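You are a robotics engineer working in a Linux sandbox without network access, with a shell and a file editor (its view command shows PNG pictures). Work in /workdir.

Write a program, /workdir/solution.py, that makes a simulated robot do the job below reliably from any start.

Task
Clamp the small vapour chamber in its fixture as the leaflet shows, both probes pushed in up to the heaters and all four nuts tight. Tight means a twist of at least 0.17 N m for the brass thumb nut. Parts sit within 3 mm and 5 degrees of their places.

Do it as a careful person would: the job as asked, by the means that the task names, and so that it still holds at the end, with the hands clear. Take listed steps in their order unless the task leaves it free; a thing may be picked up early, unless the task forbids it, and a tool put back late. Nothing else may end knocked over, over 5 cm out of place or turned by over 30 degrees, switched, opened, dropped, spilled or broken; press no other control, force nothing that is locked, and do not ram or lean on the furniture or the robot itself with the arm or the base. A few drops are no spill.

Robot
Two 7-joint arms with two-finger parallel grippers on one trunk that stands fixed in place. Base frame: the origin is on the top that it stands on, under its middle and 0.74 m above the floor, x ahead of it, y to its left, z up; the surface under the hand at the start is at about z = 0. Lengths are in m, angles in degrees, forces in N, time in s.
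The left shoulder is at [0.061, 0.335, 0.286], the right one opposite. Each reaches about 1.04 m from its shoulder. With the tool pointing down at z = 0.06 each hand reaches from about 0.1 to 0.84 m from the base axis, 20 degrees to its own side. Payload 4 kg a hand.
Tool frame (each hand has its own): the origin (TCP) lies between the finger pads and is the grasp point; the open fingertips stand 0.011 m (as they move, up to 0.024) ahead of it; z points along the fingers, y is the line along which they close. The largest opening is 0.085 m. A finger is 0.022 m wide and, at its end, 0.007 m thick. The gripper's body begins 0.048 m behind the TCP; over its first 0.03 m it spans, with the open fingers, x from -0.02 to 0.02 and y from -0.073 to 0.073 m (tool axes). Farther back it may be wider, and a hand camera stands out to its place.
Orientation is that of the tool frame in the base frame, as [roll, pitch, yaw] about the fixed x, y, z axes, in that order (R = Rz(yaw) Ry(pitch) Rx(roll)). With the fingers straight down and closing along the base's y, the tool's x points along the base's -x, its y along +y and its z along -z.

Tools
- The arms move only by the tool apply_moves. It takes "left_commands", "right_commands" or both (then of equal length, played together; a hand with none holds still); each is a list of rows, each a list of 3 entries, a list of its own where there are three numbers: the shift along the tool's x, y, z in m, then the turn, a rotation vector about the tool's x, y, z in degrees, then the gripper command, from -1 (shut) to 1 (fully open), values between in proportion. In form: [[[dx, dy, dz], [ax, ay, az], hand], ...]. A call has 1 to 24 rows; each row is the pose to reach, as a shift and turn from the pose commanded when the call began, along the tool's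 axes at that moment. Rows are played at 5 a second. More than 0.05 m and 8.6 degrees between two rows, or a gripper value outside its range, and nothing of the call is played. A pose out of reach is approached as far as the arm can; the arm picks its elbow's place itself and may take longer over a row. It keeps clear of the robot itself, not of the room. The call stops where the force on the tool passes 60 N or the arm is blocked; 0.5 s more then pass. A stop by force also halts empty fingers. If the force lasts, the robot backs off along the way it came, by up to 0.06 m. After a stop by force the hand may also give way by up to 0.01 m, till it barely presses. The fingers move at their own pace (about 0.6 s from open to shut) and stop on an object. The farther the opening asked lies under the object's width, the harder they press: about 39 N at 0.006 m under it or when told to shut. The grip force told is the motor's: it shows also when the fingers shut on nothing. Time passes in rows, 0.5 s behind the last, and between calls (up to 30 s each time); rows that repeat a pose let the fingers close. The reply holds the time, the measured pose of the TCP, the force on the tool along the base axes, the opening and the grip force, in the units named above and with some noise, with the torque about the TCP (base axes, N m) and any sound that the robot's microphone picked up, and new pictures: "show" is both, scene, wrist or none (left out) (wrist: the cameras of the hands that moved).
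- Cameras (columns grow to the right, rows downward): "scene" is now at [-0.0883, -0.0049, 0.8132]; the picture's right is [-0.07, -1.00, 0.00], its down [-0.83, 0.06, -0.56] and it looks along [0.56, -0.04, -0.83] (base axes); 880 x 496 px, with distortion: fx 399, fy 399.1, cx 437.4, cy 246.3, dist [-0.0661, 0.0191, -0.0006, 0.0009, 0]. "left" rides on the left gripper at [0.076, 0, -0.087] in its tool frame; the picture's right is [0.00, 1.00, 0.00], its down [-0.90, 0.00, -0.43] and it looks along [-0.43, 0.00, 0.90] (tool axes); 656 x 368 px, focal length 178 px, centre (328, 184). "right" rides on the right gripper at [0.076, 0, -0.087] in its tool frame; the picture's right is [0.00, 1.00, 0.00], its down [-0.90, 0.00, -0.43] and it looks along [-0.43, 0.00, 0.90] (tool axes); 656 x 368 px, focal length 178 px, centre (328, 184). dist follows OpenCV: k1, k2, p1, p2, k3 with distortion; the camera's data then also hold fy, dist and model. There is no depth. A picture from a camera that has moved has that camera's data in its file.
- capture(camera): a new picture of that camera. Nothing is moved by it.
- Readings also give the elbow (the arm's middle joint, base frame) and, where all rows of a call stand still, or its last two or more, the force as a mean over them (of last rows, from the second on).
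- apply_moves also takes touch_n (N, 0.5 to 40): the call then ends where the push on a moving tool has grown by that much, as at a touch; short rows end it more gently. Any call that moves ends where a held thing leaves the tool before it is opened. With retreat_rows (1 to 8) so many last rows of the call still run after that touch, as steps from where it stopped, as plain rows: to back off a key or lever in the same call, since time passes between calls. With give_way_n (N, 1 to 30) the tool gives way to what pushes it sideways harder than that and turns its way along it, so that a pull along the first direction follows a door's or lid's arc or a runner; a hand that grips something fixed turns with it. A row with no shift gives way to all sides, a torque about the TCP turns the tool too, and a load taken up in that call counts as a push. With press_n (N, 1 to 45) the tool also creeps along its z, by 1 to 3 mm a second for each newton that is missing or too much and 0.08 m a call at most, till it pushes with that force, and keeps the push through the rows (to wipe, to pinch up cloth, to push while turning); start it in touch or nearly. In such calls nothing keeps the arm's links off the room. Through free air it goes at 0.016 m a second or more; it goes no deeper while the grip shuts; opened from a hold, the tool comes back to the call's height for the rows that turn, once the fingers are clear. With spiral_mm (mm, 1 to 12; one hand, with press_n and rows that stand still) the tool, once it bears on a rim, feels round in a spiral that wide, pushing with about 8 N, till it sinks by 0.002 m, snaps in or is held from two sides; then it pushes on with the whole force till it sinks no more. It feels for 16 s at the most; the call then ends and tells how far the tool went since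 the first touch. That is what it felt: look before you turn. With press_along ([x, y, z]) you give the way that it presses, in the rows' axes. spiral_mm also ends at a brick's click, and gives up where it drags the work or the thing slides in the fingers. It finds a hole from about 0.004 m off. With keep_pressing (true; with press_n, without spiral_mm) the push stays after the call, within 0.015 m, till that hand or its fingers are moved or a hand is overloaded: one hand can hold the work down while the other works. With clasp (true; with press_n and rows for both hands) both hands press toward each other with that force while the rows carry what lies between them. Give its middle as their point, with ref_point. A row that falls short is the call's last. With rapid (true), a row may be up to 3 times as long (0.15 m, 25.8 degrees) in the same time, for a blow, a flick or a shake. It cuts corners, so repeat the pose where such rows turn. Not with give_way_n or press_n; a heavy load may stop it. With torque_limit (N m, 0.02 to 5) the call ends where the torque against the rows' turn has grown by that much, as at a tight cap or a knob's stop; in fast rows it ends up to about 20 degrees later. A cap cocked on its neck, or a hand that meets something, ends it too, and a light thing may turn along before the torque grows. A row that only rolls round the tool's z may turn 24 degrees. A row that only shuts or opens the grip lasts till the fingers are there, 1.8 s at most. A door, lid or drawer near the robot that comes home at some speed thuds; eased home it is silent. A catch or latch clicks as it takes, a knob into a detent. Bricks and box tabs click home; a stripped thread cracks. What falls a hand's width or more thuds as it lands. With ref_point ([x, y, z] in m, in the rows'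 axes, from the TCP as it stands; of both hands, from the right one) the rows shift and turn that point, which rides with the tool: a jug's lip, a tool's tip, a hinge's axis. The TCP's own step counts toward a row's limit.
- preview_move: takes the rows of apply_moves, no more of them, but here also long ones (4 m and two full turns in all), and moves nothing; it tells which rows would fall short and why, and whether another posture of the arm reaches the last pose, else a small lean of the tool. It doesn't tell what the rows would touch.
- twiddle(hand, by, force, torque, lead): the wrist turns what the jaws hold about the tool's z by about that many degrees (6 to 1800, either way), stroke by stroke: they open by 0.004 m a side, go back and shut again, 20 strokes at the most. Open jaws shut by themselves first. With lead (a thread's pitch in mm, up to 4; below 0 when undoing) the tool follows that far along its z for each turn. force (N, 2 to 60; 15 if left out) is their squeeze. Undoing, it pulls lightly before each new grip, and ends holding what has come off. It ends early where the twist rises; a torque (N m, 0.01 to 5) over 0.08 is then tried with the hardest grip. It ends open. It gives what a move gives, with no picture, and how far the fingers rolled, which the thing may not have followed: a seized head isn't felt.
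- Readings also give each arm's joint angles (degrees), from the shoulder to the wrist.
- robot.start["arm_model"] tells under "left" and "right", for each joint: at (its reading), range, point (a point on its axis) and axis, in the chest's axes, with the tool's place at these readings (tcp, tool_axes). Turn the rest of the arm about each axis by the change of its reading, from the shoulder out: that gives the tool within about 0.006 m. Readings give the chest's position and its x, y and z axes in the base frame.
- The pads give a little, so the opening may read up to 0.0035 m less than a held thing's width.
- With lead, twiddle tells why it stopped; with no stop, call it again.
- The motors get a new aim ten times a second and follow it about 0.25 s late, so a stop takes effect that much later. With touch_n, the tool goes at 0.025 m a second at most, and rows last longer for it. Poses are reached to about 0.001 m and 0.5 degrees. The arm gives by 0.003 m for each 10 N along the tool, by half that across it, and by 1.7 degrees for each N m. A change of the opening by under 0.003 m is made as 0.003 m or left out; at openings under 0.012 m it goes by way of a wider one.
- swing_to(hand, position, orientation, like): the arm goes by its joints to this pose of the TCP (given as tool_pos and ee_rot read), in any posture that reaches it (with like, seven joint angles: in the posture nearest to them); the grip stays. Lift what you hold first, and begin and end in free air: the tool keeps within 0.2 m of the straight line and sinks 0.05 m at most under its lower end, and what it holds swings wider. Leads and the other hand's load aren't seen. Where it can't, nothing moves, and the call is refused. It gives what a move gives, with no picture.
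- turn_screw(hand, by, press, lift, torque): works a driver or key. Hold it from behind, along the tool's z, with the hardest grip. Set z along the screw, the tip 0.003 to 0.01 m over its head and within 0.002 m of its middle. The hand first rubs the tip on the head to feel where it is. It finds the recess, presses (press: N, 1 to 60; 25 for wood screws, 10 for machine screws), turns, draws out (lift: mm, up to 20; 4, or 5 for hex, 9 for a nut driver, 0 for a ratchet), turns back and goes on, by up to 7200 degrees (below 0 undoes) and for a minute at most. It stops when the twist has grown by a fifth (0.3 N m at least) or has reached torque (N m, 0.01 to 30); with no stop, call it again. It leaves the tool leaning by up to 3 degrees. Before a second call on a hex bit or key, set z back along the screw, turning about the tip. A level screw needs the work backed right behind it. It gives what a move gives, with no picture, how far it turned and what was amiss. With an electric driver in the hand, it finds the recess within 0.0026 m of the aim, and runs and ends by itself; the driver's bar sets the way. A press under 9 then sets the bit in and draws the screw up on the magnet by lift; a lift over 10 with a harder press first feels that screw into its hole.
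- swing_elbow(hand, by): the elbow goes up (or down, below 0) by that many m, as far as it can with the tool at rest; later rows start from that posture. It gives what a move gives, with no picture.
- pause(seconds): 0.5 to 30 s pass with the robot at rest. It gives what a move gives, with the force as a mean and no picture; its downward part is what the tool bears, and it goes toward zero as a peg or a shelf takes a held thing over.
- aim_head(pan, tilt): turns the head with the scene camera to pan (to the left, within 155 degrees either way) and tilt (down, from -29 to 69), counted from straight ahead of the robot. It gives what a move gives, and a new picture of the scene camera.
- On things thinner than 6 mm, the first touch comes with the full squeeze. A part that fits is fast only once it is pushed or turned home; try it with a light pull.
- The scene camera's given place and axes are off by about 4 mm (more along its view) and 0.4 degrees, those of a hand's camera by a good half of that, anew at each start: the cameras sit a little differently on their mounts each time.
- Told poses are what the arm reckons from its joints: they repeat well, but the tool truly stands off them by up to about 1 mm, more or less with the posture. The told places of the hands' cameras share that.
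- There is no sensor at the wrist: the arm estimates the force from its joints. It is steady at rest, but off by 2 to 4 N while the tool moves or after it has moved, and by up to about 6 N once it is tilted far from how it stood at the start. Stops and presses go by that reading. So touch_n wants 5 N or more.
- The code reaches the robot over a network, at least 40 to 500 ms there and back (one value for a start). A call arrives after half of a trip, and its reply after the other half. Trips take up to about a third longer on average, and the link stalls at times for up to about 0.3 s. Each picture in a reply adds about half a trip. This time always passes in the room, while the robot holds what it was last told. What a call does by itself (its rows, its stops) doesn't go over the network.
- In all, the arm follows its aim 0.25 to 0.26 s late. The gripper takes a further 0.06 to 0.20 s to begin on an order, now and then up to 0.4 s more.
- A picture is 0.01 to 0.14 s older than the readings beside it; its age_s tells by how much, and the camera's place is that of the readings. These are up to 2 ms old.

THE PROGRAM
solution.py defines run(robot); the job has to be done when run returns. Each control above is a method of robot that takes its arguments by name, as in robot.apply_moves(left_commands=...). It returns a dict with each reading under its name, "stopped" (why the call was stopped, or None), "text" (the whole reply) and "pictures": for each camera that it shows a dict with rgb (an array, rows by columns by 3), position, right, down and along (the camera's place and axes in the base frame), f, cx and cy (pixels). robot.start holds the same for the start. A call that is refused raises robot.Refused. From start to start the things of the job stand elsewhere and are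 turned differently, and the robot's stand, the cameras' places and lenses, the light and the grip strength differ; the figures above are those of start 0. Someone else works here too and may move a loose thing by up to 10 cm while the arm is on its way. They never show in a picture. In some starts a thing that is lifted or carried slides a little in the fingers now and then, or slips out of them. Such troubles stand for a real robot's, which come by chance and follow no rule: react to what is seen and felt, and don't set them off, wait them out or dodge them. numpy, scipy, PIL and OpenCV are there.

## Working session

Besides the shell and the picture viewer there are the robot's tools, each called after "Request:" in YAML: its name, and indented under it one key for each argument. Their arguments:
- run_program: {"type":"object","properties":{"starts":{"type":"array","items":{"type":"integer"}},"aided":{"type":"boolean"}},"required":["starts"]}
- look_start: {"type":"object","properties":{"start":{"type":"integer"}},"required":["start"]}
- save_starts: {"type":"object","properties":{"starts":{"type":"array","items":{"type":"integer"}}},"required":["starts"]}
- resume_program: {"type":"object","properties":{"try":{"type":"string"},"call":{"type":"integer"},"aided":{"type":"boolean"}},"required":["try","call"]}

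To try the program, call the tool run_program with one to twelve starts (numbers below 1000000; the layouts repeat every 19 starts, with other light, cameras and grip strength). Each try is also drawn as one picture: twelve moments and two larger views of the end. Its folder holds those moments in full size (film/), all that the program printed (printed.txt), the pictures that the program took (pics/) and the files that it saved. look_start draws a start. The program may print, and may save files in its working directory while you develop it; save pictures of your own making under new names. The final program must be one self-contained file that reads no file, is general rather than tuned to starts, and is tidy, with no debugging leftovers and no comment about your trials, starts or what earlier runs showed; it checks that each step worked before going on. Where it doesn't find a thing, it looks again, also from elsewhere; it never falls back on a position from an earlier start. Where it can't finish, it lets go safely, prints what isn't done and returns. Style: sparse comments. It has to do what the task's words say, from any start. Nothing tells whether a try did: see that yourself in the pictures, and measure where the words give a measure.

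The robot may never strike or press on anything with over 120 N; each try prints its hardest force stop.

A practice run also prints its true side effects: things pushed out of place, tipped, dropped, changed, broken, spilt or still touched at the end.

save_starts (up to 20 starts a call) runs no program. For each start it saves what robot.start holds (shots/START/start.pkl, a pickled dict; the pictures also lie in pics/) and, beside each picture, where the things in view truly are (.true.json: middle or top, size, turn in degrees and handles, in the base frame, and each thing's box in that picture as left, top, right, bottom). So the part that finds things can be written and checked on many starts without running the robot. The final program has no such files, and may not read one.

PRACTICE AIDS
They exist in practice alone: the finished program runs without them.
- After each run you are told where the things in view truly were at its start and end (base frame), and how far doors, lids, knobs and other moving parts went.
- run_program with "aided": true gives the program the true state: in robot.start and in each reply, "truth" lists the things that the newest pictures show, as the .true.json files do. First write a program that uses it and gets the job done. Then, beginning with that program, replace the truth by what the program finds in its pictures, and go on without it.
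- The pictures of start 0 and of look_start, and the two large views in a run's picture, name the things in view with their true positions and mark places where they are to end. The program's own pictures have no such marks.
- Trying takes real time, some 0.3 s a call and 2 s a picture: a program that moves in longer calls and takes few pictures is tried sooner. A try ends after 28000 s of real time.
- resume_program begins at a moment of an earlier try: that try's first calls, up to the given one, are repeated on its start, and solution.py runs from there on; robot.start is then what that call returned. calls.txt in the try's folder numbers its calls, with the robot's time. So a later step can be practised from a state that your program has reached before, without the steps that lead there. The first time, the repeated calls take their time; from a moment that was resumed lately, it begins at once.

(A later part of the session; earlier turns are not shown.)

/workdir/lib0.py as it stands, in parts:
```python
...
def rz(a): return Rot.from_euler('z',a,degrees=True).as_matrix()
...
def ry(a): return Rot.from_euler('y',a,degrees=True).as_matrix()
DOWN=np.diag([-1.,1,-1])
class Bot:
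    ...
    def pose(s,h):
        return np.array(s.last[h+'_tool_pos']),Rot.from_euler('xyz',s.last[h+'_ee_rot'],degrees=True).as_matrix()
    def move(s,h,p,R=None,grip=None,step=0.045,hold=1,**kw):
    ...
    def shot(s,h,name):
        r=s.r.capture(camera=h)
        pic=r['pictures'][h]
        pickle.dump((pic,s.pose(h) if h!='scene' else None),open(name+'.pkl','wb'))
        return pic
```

View /workdir/tmp/b.png

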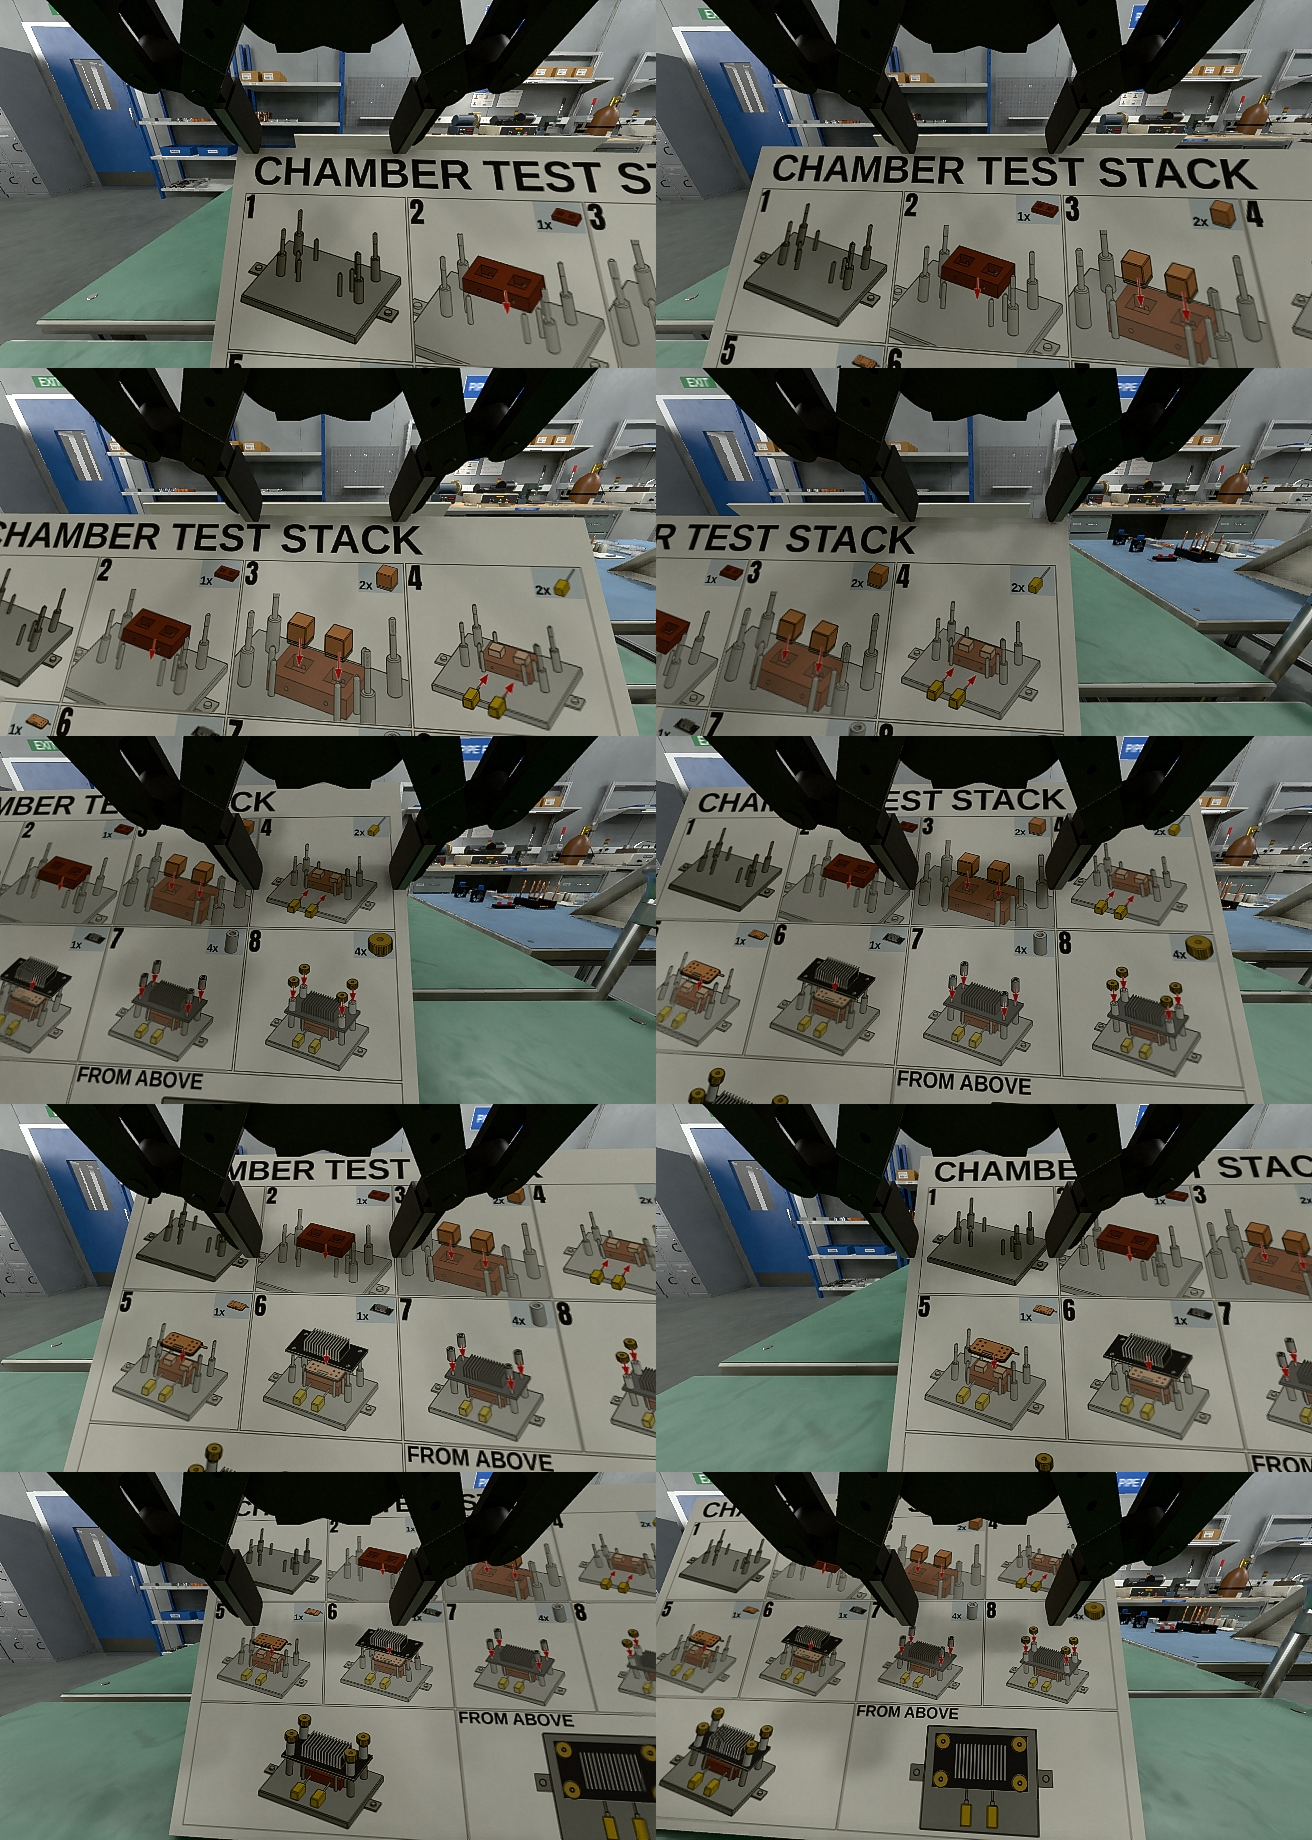

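```bash
cd /workdir; python3 -c "
import cv2,numpy as np,pickle
def L(n): 
    im=pickle.load(open('runs/002_start6/'+n+'.pkl','rb'))[0]['rgb'][...,::-1]
    return np.ascontiguousarray(im[::-1,::-1])
def C(n,x,y,w=170,h=150):
    c=L(n)[y:y+h,x:x+w]; c=np.pad(c,((0,h-c.shape[0]),(0,w-c.shape[1]),(0,0)))
    return cv2.convertScaleAbs(cv2.resize(c,None,fx=3.4,fy=3.4,interpolation=cv2.INTER_CUBIC),alpha=1.5)
cv2.imwrite('tmp/a.png',np.vstack([np.hstack([C('leaf1',235,200),C('leaf2',235,205),C('leaf3',240,205)]),np.hstack([C('leaf4',235,210),C('leaf8',245,190),C('leaf7',240,190)]),np.hstack([C('leaf5',245,195),C('leaf9',235,218),C('leaf10',245,218)])]))
ims=[L(f'fix{k}') for k in range(11,18)]+[L('fix11')*0]
cv2.imwrite('tmp/b.png',np.vstack([np.hstack(ims[2*k:2*k+2]) for k in range(4)]))
"
```

```text
(no output)
```

View /workdir/tmp/a.png

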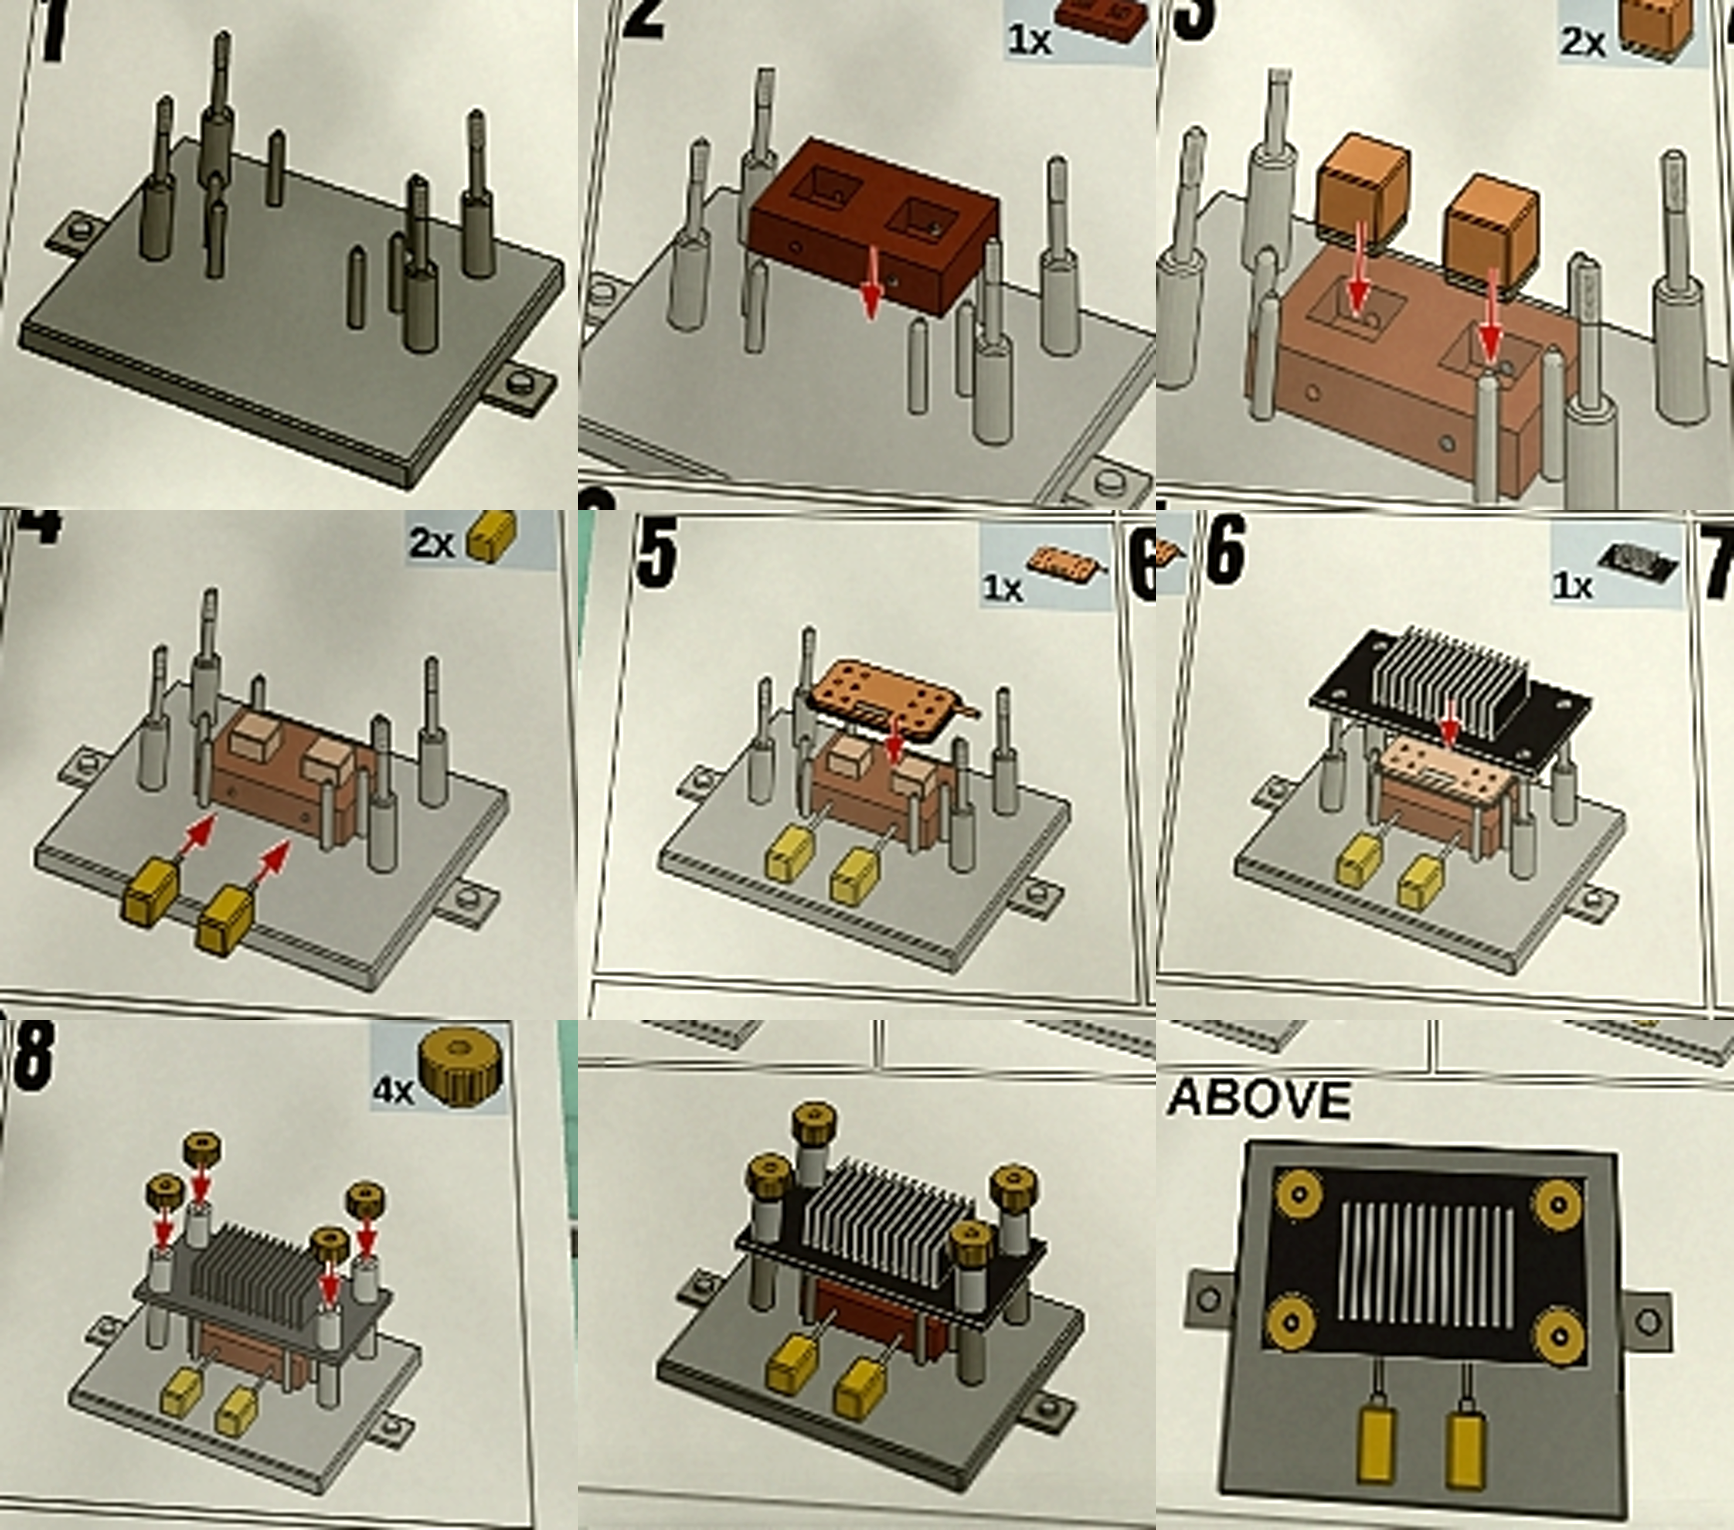

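View /workdir/tmp/b.png

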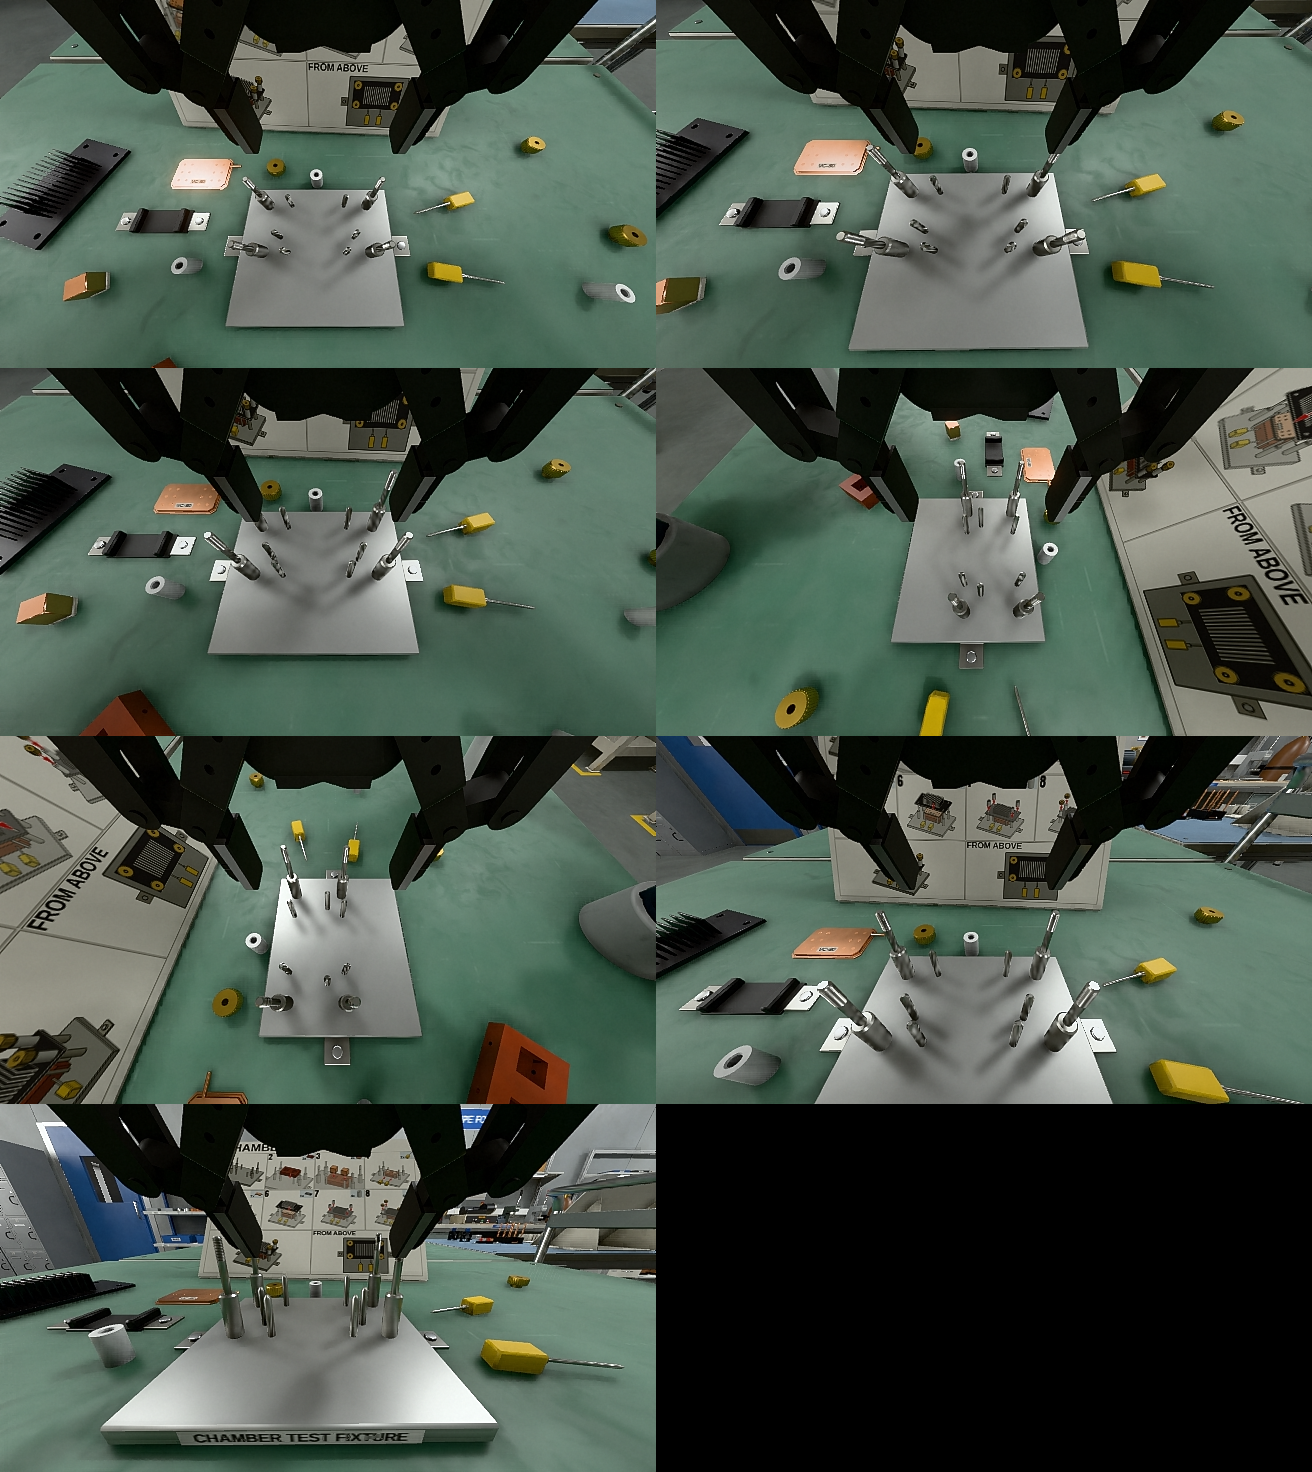

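```bash
cd /workdir; cat > tmp/cams.py <<'E'
import json,pickle,numpy as np
from scipy.spatial.transform import Rotation as Rot
np.set_printoptions(precision=4,suppress=True,linewidth=200)
for i in range(19):
    d=pickle.load(open(f'shots/{i}/start.pkl','rb'))
    s=f'{i} '
    for h in 'left','right':
        p=d['pictures'][h]; R=Rot.from_euler('xyz',d[h+'_ee_rot'],degrees=True).as_matrix()
        s+=f"{R.T@(p['position']-d[h+'_tool_pos'])} {R.T@p['along']} {p['f']} {p['rgb'].shape[:2]} {'dist' in p} | "
    p=d['pictures']['scene']
    print(s,p['position'],p['f'],p['rgb'].shape[:2])
E
python3 tmp/cams.py; python3 -c "
import cv2,numpy as np
ims=[cv2.imread(f'/workdir/shots/{i}/pics/000_{h}.png') for i,h in [(1,'left'),(3,'left'),(7,'left'),(11,'left'),(12,'left'),(14,'left'),(15,'right'),(13,'right')]]
cv2.imwrite('/workdir/tmp/b.png',np.vstack([np.hstack(ims[2*k:2*k+2]) for k in range(4)]))
"
```

```text
0 [ 0.0761  0.0003 -0.0861] [-0.4302  0.0009  0.9028] 177.5 (368, 656) False | [ 0.075   0.0006 -0.0863] [-0.4303  0.0012  0.9027] 177.5 (368, 656) False |  [-0.0883 -0.0049  0.8132] 399.0 (496, 880)
1 [ 0.076  -0.0005 -0.0858] [-0.4297  0.0002  0.903 ] 177.5 (368, 656) False | [ 0.0759  0.0007 -0.0865] [-0.43    0.0016  0.9028] 177.5 (368, 656) False |  [-0.0945 -0.0217  0.81  ] 367.3 (496, 880)
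2 [ 0.0751 -0.0002 -0.0857] [-0.4304  0.0015  0.9027] 177.5 (368, 656) False | [ 0.0766 -0.0004 -0.0867] [-0.4296  0.0011  0.903 ] 177.5 (368, 656) False |  [-0.0947 -0.0061  0.8066] 366.8 (496, 880)
3 [ 0.0761 -0.0001 -0.0859] [-0.43    0.0004  0.9029] 177.5 (368, 656) False | [ 0.0749  0.0006 -0.0864] [-0.43    0.0011  0.9029] 177.5 (368, 656) False |  [-0.097  -0.0087  0.8048] 331.6 (496, 880)
4 [ 0.0757  0.0004 -0.0862] [-0.4305  0.0001  0.9027] 177.5 (368, 656) False | [ 0.0751 -0.0005 -0.0862] [-0.431  -0.0002  0.9024] 177.5 (368, 656) False |  [-0.0927  0.006   0.8087] 333.2 (496, 880)
5 [ 0.0755  0.0003 -0.0861] [-0.4311  0.0023  0.9023] 177.5 (368, 656) False | [ 0.0755 -0.0006 -0.0867] [-0.4309  0.0011  0.9023] 177.5 (368, 656) False |  [-0.0963  0.0106  0.8057] 372.8 (496, 880)
6 [ 0.0756 -0.0007 -0.086 ] [-0.4285  0.0008  0.9036] 177.5 (368, 656) False | [ 0.0764  0.0003 -0.0862] [-0.4291  0.0013  0.9033] 177.5 (368, 656) False |  [-0.094  -0.0041  0.8071] 362.1 (496, 880)
7 [ 0.0756  0.0003 -0.0861] [-0.431  -0.0019  0.9024] 177.5 (368, 656) False | [ 0.0749 -0.0006 -0.0863] [-0.4318 -0.0009  0.902 ] 177.5 (368, 656) False |  [-0.0952  0.009   0.8065] 324.9 (496, 880)
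8 [ 0.0756 -0.0004 -0.0861] [-0.4312 -0.0001  0.9023] 177.5 (368, 656) False | [ 0.076   0.0005 -0.0863] [-0.4315 -0.0005  0.9021] 177.5 (368, 656) False |  [-0.098   0.0075  0.8037] 377.6 (496, 880)
9 [ 0.0762 -0.0004 -0.0859] [-0.4311  0.0005  0.9023] 177.5 (368, 656) False | [ 0.0755  0.0013 -0.0865] [-0.431   0.0004  0.9023] 177.5 (368, 656) False |  [-0.0944  0.0209  0.8099] 397.6 (496, 880)
10 [ 0.0756 -0.0004 -0.0857] [-0.4299 -0.0005  0.9029] 177.5 (368, 656) False | [ 0.0764  0.0009 -0.0865] [-0.4303 -0.0004  0.9026] 177.5 (368, 656) False |  [-0.0948  0.0008  0.8063] 441.6 (496, 880)
11 [ 0.0756 -0.0004 -0.0864] [-0.4303 -0.0006  0.9026] 177.5 (368, 656) False | [ 0.0763  0.0003 -0.0865] [-0.4312 -0.001   0.9022] 177.5 (368, 656) False |  [-0.105  -0.0123  0.7989] 401.7 (496, 880)
12 [ 0.0764 -0.0001 -0.0859] [-0.4306  0.0004  0.9025] 177.5 (368, 656) False | [ 0.0748  0.0004 -0.0864] [-0.4303  0.0013  0.9027] 177.5 (368, 656) False |  [-0.0919  0.0021  0.8092] 411.4 (496, 880)
13 [ 0.0759  0.0003 -0.0862] [-0.4292  0.0002  0.9032] 177.5 (368, 656) False | [ 0.0751  0.0002 -0.0864] [-0.4293 -0.0007  0.9032] 177.5 (368, 656) False |  [-0.096  -0.0301  0.8119] 339.8 (496, 880)
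14 [ 0.076   0.0002 -0.0859] [-0.4307 -0.0002  0.9025] 177.5 (368, 656) False | [ 0.0748  0.0002 -0.0867] [-0.4313 -0.0005  0.9022] 177.5 (368, 656) False |  [-0.094   0.0165  0.8091] 369.9 (496, 880)
15 [ 0.0761 -0.0002 -0.0859] [-0.4318  0.0005  0.902 ] 177.5 (368, 656) False | [ 0.0752  0.0006 -0.0865] [-0.4308  0.0002  0.9025] 177.5 (368, 656) False |  [-0.0957  0.0056  0.8057] 332.5 (496, 880)
16 [ 0.0756  0.0001 -0.086 ] [-0.4306 -0.0008  0.9025] 177.5 (368, 656) False | [ 0.0752 -0.0004 -0.0865] [-0.43    0.0001  0.9029] 177.5 (368, 656) False |  [-0.1     0.0146  0.8032] 382.8 (496, 880)
17 [ 0.0758  0.0003 -0.0855] [-0.4319  0.0027  0.9019] 177.5 (368, 656) False | [ 0.0746 -0.0008 -0.086 ] [-0.4316  0.0029  0.902 ] 177.5 (368, 656) False |  [-0.0959 -0.0127  0.8063] 367.1 (496, 880)
18 [ 0.0756 -0.0003 -0.0859] [-0.4296 -0.0008  0.903 ] 177.5 (368, 656) False | [ 0.0763  0.0003 -0.0867] [-0.4284 -0.0002  0.9035] 177.5 (368, 656) False |  [-0.1012 -0.0254  0.8052] 405.3 (496, 880)
```

View /workdir/tmp/b.png

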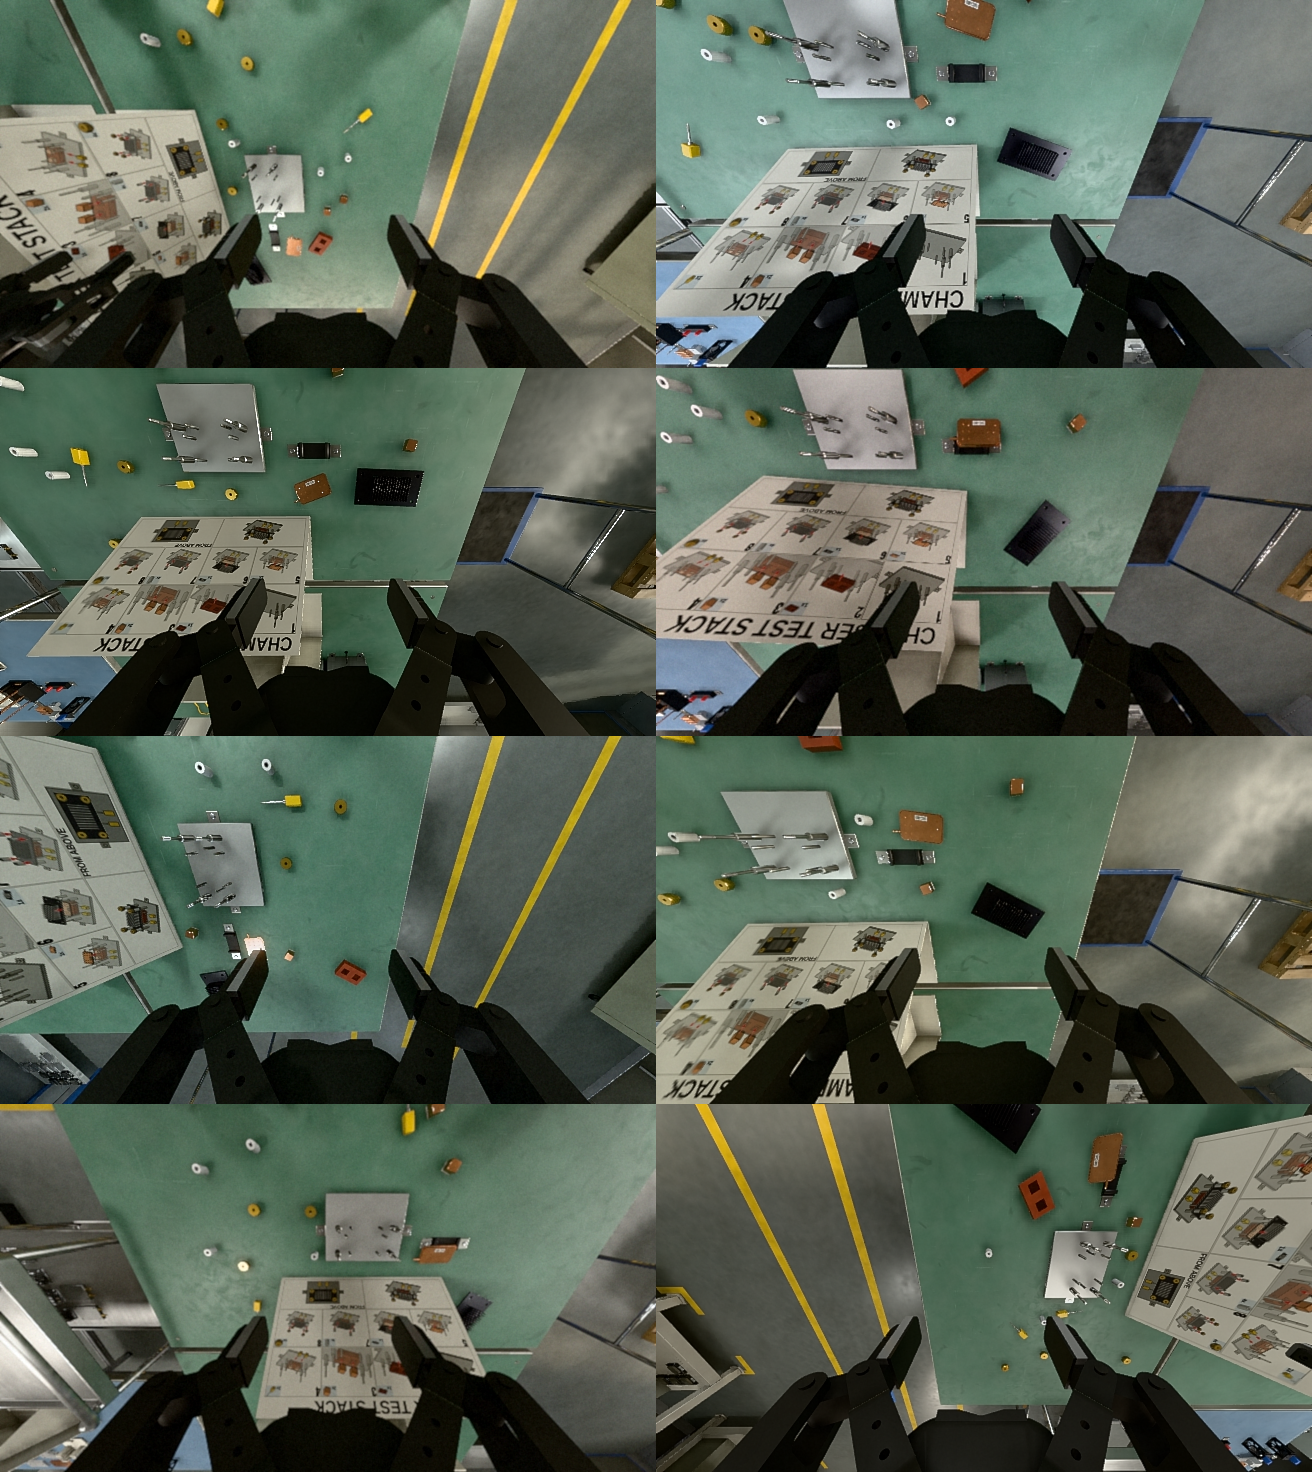

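```bash
cd /workdir; cat > ex2.py <<'E'
def run(robot):
    b=Bot(robot)
    T={}
    for t in robot.start['truth']: T.setdefault(t['name'].split()[-1],[]).append(t)
    # gripper seen from the side
    b.move('left',[0.36,0.15,0.25],DOWN)
    R=rz(90)@ry(-65)@DOWN
    cam=np.array([0.076,0,-0.087])
    b.move('right',[0.36,-0.2,0.35],rz(90)@DOWN)
    b.move('right',np.array([0.36,-0.08,0.30])-R@cam+[0,0,0.0],R) if False else None
    R=rz(90)@ry(-90)@DOWN
    b.move('right',np.array([0.36,-0.08,0.27])-R@cam,R)
    k=0
    for yaw,g in [(0,1),(0,-1),(90,-1),(90,-0.5),(90,0.2),(90,1)]:
        b.move('left',[0.36,0.15,0.25],rz(yaw)@DOWN,grip=g,hold=4)
        pic=b.shot('right',f'g{k}'); pickle.dump(b.pose('left'),open(f'g{k}_l.pkl','wb')); k+=1
        print(g,b.last['left_gripper_width'])
    b.move('right',[0.36,-0.25,0.35],rz(90)@DOWN)
    b.move('right',[0.36,-0.35,0.3],DOWN)
    b.move('left',[0.36,0.15,0.25],DOWN)
    def orbit(h,name,t,views):
        c=np.array(t['centre'])
        for k,(yaw,pitch,back,z) in enumerate(views):
            R=rz(yaw)@ry(-pitch)@DOWN
            pc=c+rz(yaw)@np.array([-back,0,0]); pc[2]=z
            p=pc-R@cam
            b.move(h,[p[0],p[1],max(p[2],0.14)],R,hold=0)
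            b.move(h,p,R,hold=2); b.shot(h,f'{name}{k}')
            b.move(h,[p[0],p[1],max(p[2],0.14)],R,hold=0)
    orbit('left','cradle',T['cradle'][0],[(0,0,0.0,0.13),(-35,20,0.05,0.11),(55,20,0.06,0.11),(145,20,0.06,0.11),(100,0,0.03,0.13)])
    b.move('left',[0.3,0.3,0.15],DOWN)
    orbit('left','heater',T['heater'][0],[(0,0,0.0,0.135),(0,25,0.05,0.10),(60,25,0.05,0.10)])
    orbit('left','sink',T['sink'][0],[(0,0,0.0,0.15),(-16,25,0.11,0.12),(74,25,0.08,0.12)])
    orbit('left','chamber',T['chamber'][0],[(0,0,0.0,0.125),(0,15,0.04,0.115),(60,15,0.05,0.12)])
    b.move('left',[0.3,0.45,0.25],DOWN)
    orbit('right','probe',T['probe'][0],[(0,0,0.0,0.13),(-70,25,0.05,0.10)])
    orbit('right','sleeve',T['sleeve'][0],[(0,0,0.0,0.135),(0,25,0.05,0.10)])
    orbit('right','nut',T['nut'][0],[(0,0,0.0,0.13),(0,25,0.05,0.10)])
E
cat lib0.py ex2.py > solution.py
```

```text
(no output)
```

Request:
run_program:
  starts: [6]
  aided: true

```text
start 6: the program ran to its end; ended at 114 s after 100 calls; force stops 0; side effects: none; picture: runs/003_start6/film.png
truly, at the start (base frame, m): heater cradle middle [0.202, 0.136, 0.009], turned -125.0 degrees; copper heater middle [0.272, 0.401, 0.012], turned 112.0 degrees; thermocouple probe middle [0.317, -0.159, 0.008], turned 170.0 degrees; copper heater middle [0.308, 0.255, 0.012], turned -153.0 degrees; thermocouple probe middle [0.4, -0.152, 0.008], turned 15.0 degrees; small vapour chamber middle [0.451, 0.174, 0.002], turned -90.0 degrees; flanged heat sink middle [0.428, 0.361, 0.016], turned -16.0 degrees; spacer sleeve middle [0.303, -0.299, 0.013], turned -100.0 degrees; spacer sleeve middle [0.328, 0.154, 0.013], turned 135.0 degrees; spacer sleeve middle [0.213, -0.179, 0.013], turned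 161.0 degrees; spacer sleeve middle [0.436, 0.013, 0.013], turned 40.0 degrees; brass thumb nut middle [0.361, -0.366, 0.009], turned 100.0 degrees; brass thumb nut middle [0.456, 0.071, 0.009], turned -77.0 degrees; brass thumb nut middle [0.496, -0.318, 0.009], turned -21.0 degrees; brass thumb nut middle [0.206, -0.127, 0.009], turned -5.0 degrees; test stack leaflet middle [0.61, 0.022, 0.133], turned -92.0 degrees
truly, at the end (base frame, m): heater cradle middle [0.202, 0.136, 0.009], turned -125.0 degrees; copper heater middle [0.272, 0.401, 0.012], turned 112.0 degrees; thermocouple probe middle [0.317, -0.159, 0.008], turned 170.0 degrees; copper heater middle [0.308, 0.255, 0.012], turned -153.0 degrees; thermocouple probe middle [0.4, -0.152, 0.008], turned 15.0 degrees; small vapour chamber middle [0.451, 0.174, 0.002], turned -90.0 degrees; flanged heat sink middle [0.428, 0.361, 0.016], turned -16.0 degrees; spacer sleeve middle [0.303, -0.299, 0.013], turned -100.0 degrees; spacer sleeve middle [0.328, 0.154, 0.013], turned 135.0 degrees; spacer sleeve middle [0.213, -0.179, 0.013], turned 161.0 degrees; spacer sleeve middle [0.436, 0.013, 0.013], turned 40.0 degrees; brass thumb nut middle [0.361, -0.366, 0.009], turned 100.0 degrees; brass thumb nut middle [0.456, 0.071, 0.009], turned -77.0 degrees; brass thumb nut middle [0.496, -0.318, 0.009], turned -21.0 degrees; brass thumb nut middle [0.206, -0.127, 0.009], turned -5.0 degrees; test stack leaflet middle [0.616, 0.021, 0.133], turned -93.0 degrees
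1 0.0852
-1 0.0
-1 0.0
-0.5 0.0207
0.2 0.0508
1 0.0848
```

```bash
cd /workdir; cat > vw.py <<'E'
import cv2,numpy as np,pickle
from scipy.spatial.transform import Rotation as Rot
np.set_printoptions(precision=4,suppress=True,linewidth=200)
def load(run,n): return pickle.load(open(f'runs/{run}/{n}.pkl','rb'))
def proj(pic,P):
    d=np.atleast_2d(P)-pic['position']; z=d@pic['along']
    return np.c_[pic['cx']+pic['f']*(d@pic['right'])/z,pic['cy']+pic['f']*(d@pic['down'])/z]
def ray(pic,u,v): return pic['along']+pic['right']*(u-pic['cx'])/pic['f']+pic['down']*(v-pic['cy'])/pic['f']
def grid(ims,n):
    h=max(i.shape[0] for i in ims); w=max(i.shape[1] for i in ims)
    ims=[np.pad(i,((0,h-i.shape[0]),(0,w-i.shape[1]),(0,0))) for i in ims]
    while len(ims)%n: ims.append(ims[0]*0)
    return np.vstack([np.hstack(ims[k:k+n]) for k in range(0,len(ims),n)])
def crop(pic,P,r=60,s=3,flip=True,gain=1.0):
    u,v=proj(pic,P)[0]
    c=cv2.getRectSubPix(np.ascontiguousarray(pic['rgb'][...,::-1]),(2*r,2*r),(round(u)-.5,round(v)-.5))
    c=cv2.convertScaleAbs(cv2.resize(c,None,fx=s,fy=s,interpolation=cv2.INTER_CUBIC),alpha=gain)
    return np.ascontiguousarray(c[::-1,::-1]) if flip else c
E
python3 -c "
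from vw import *
ims=[]
for k in range(6):
    pic,_=load('003_start6',f'g{k}'); p,R=load('003_start6',f'g{k}_l')
    # rectify onto plane y=p.y : 0.5mm/px
    X,Z=np.meshgrid(np.arange(-0.13,0.13,0.0005),np.arange(0.22,-0.04,-0.0005))
    P=np.c_[p[0]+X.ravel(),np.full(X.size,p[1]),p[2]+Z.ravel()]
    uv=proj(pic,P).astype(np.float32)
    im=cv2.remap(np.ascontiguousarray(pic['rgb'][...,::-1]),uv[:,0].reshape(X.shape),uv[:,1].reshape(X.shape),cv2.INTER_CUBIC)
    im=(255*(im/255.)**0.6).astype(np.uint8)
    for x in range(20,520,40):
        for z in range(0,520,40): cv2.circle(im,(x,z),1,(0,0,255),-1)
    cv2.circle(im,(260,440),3,(0,255,255),-1)
    ims.append(im)
cv2.imwrite('tmp/a.png',grid(ims,3))
C=dict(cradle=[0.202, 0.136, 0.009],heater=[0.272, 0.401, 0.012],sink=[0.428, 0.361, 0.016],chamber=[0.451, 0.174, 0.002],probe=[0.317, -0.159, 0.008],sleeve=[0.303, -0.299, 0.013],nut=[0.361, -0.366, 0.009])
ims=[]
for n,m,r in [('cradle',5,90),('heater',3,36),('sink',3,120),('chamber',3,90),('probe',2,72),('sleeve',2,36),('nut',2,36)]:
    for k in range(m): ims.append(crop(load('003_start6',f'{n}{k}')[0],C[n],r,360/2/r,gain=1.3))
cv2.imwrite('tmp/b.png',grid(ims,5))
"
```

```text
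(no output)
```

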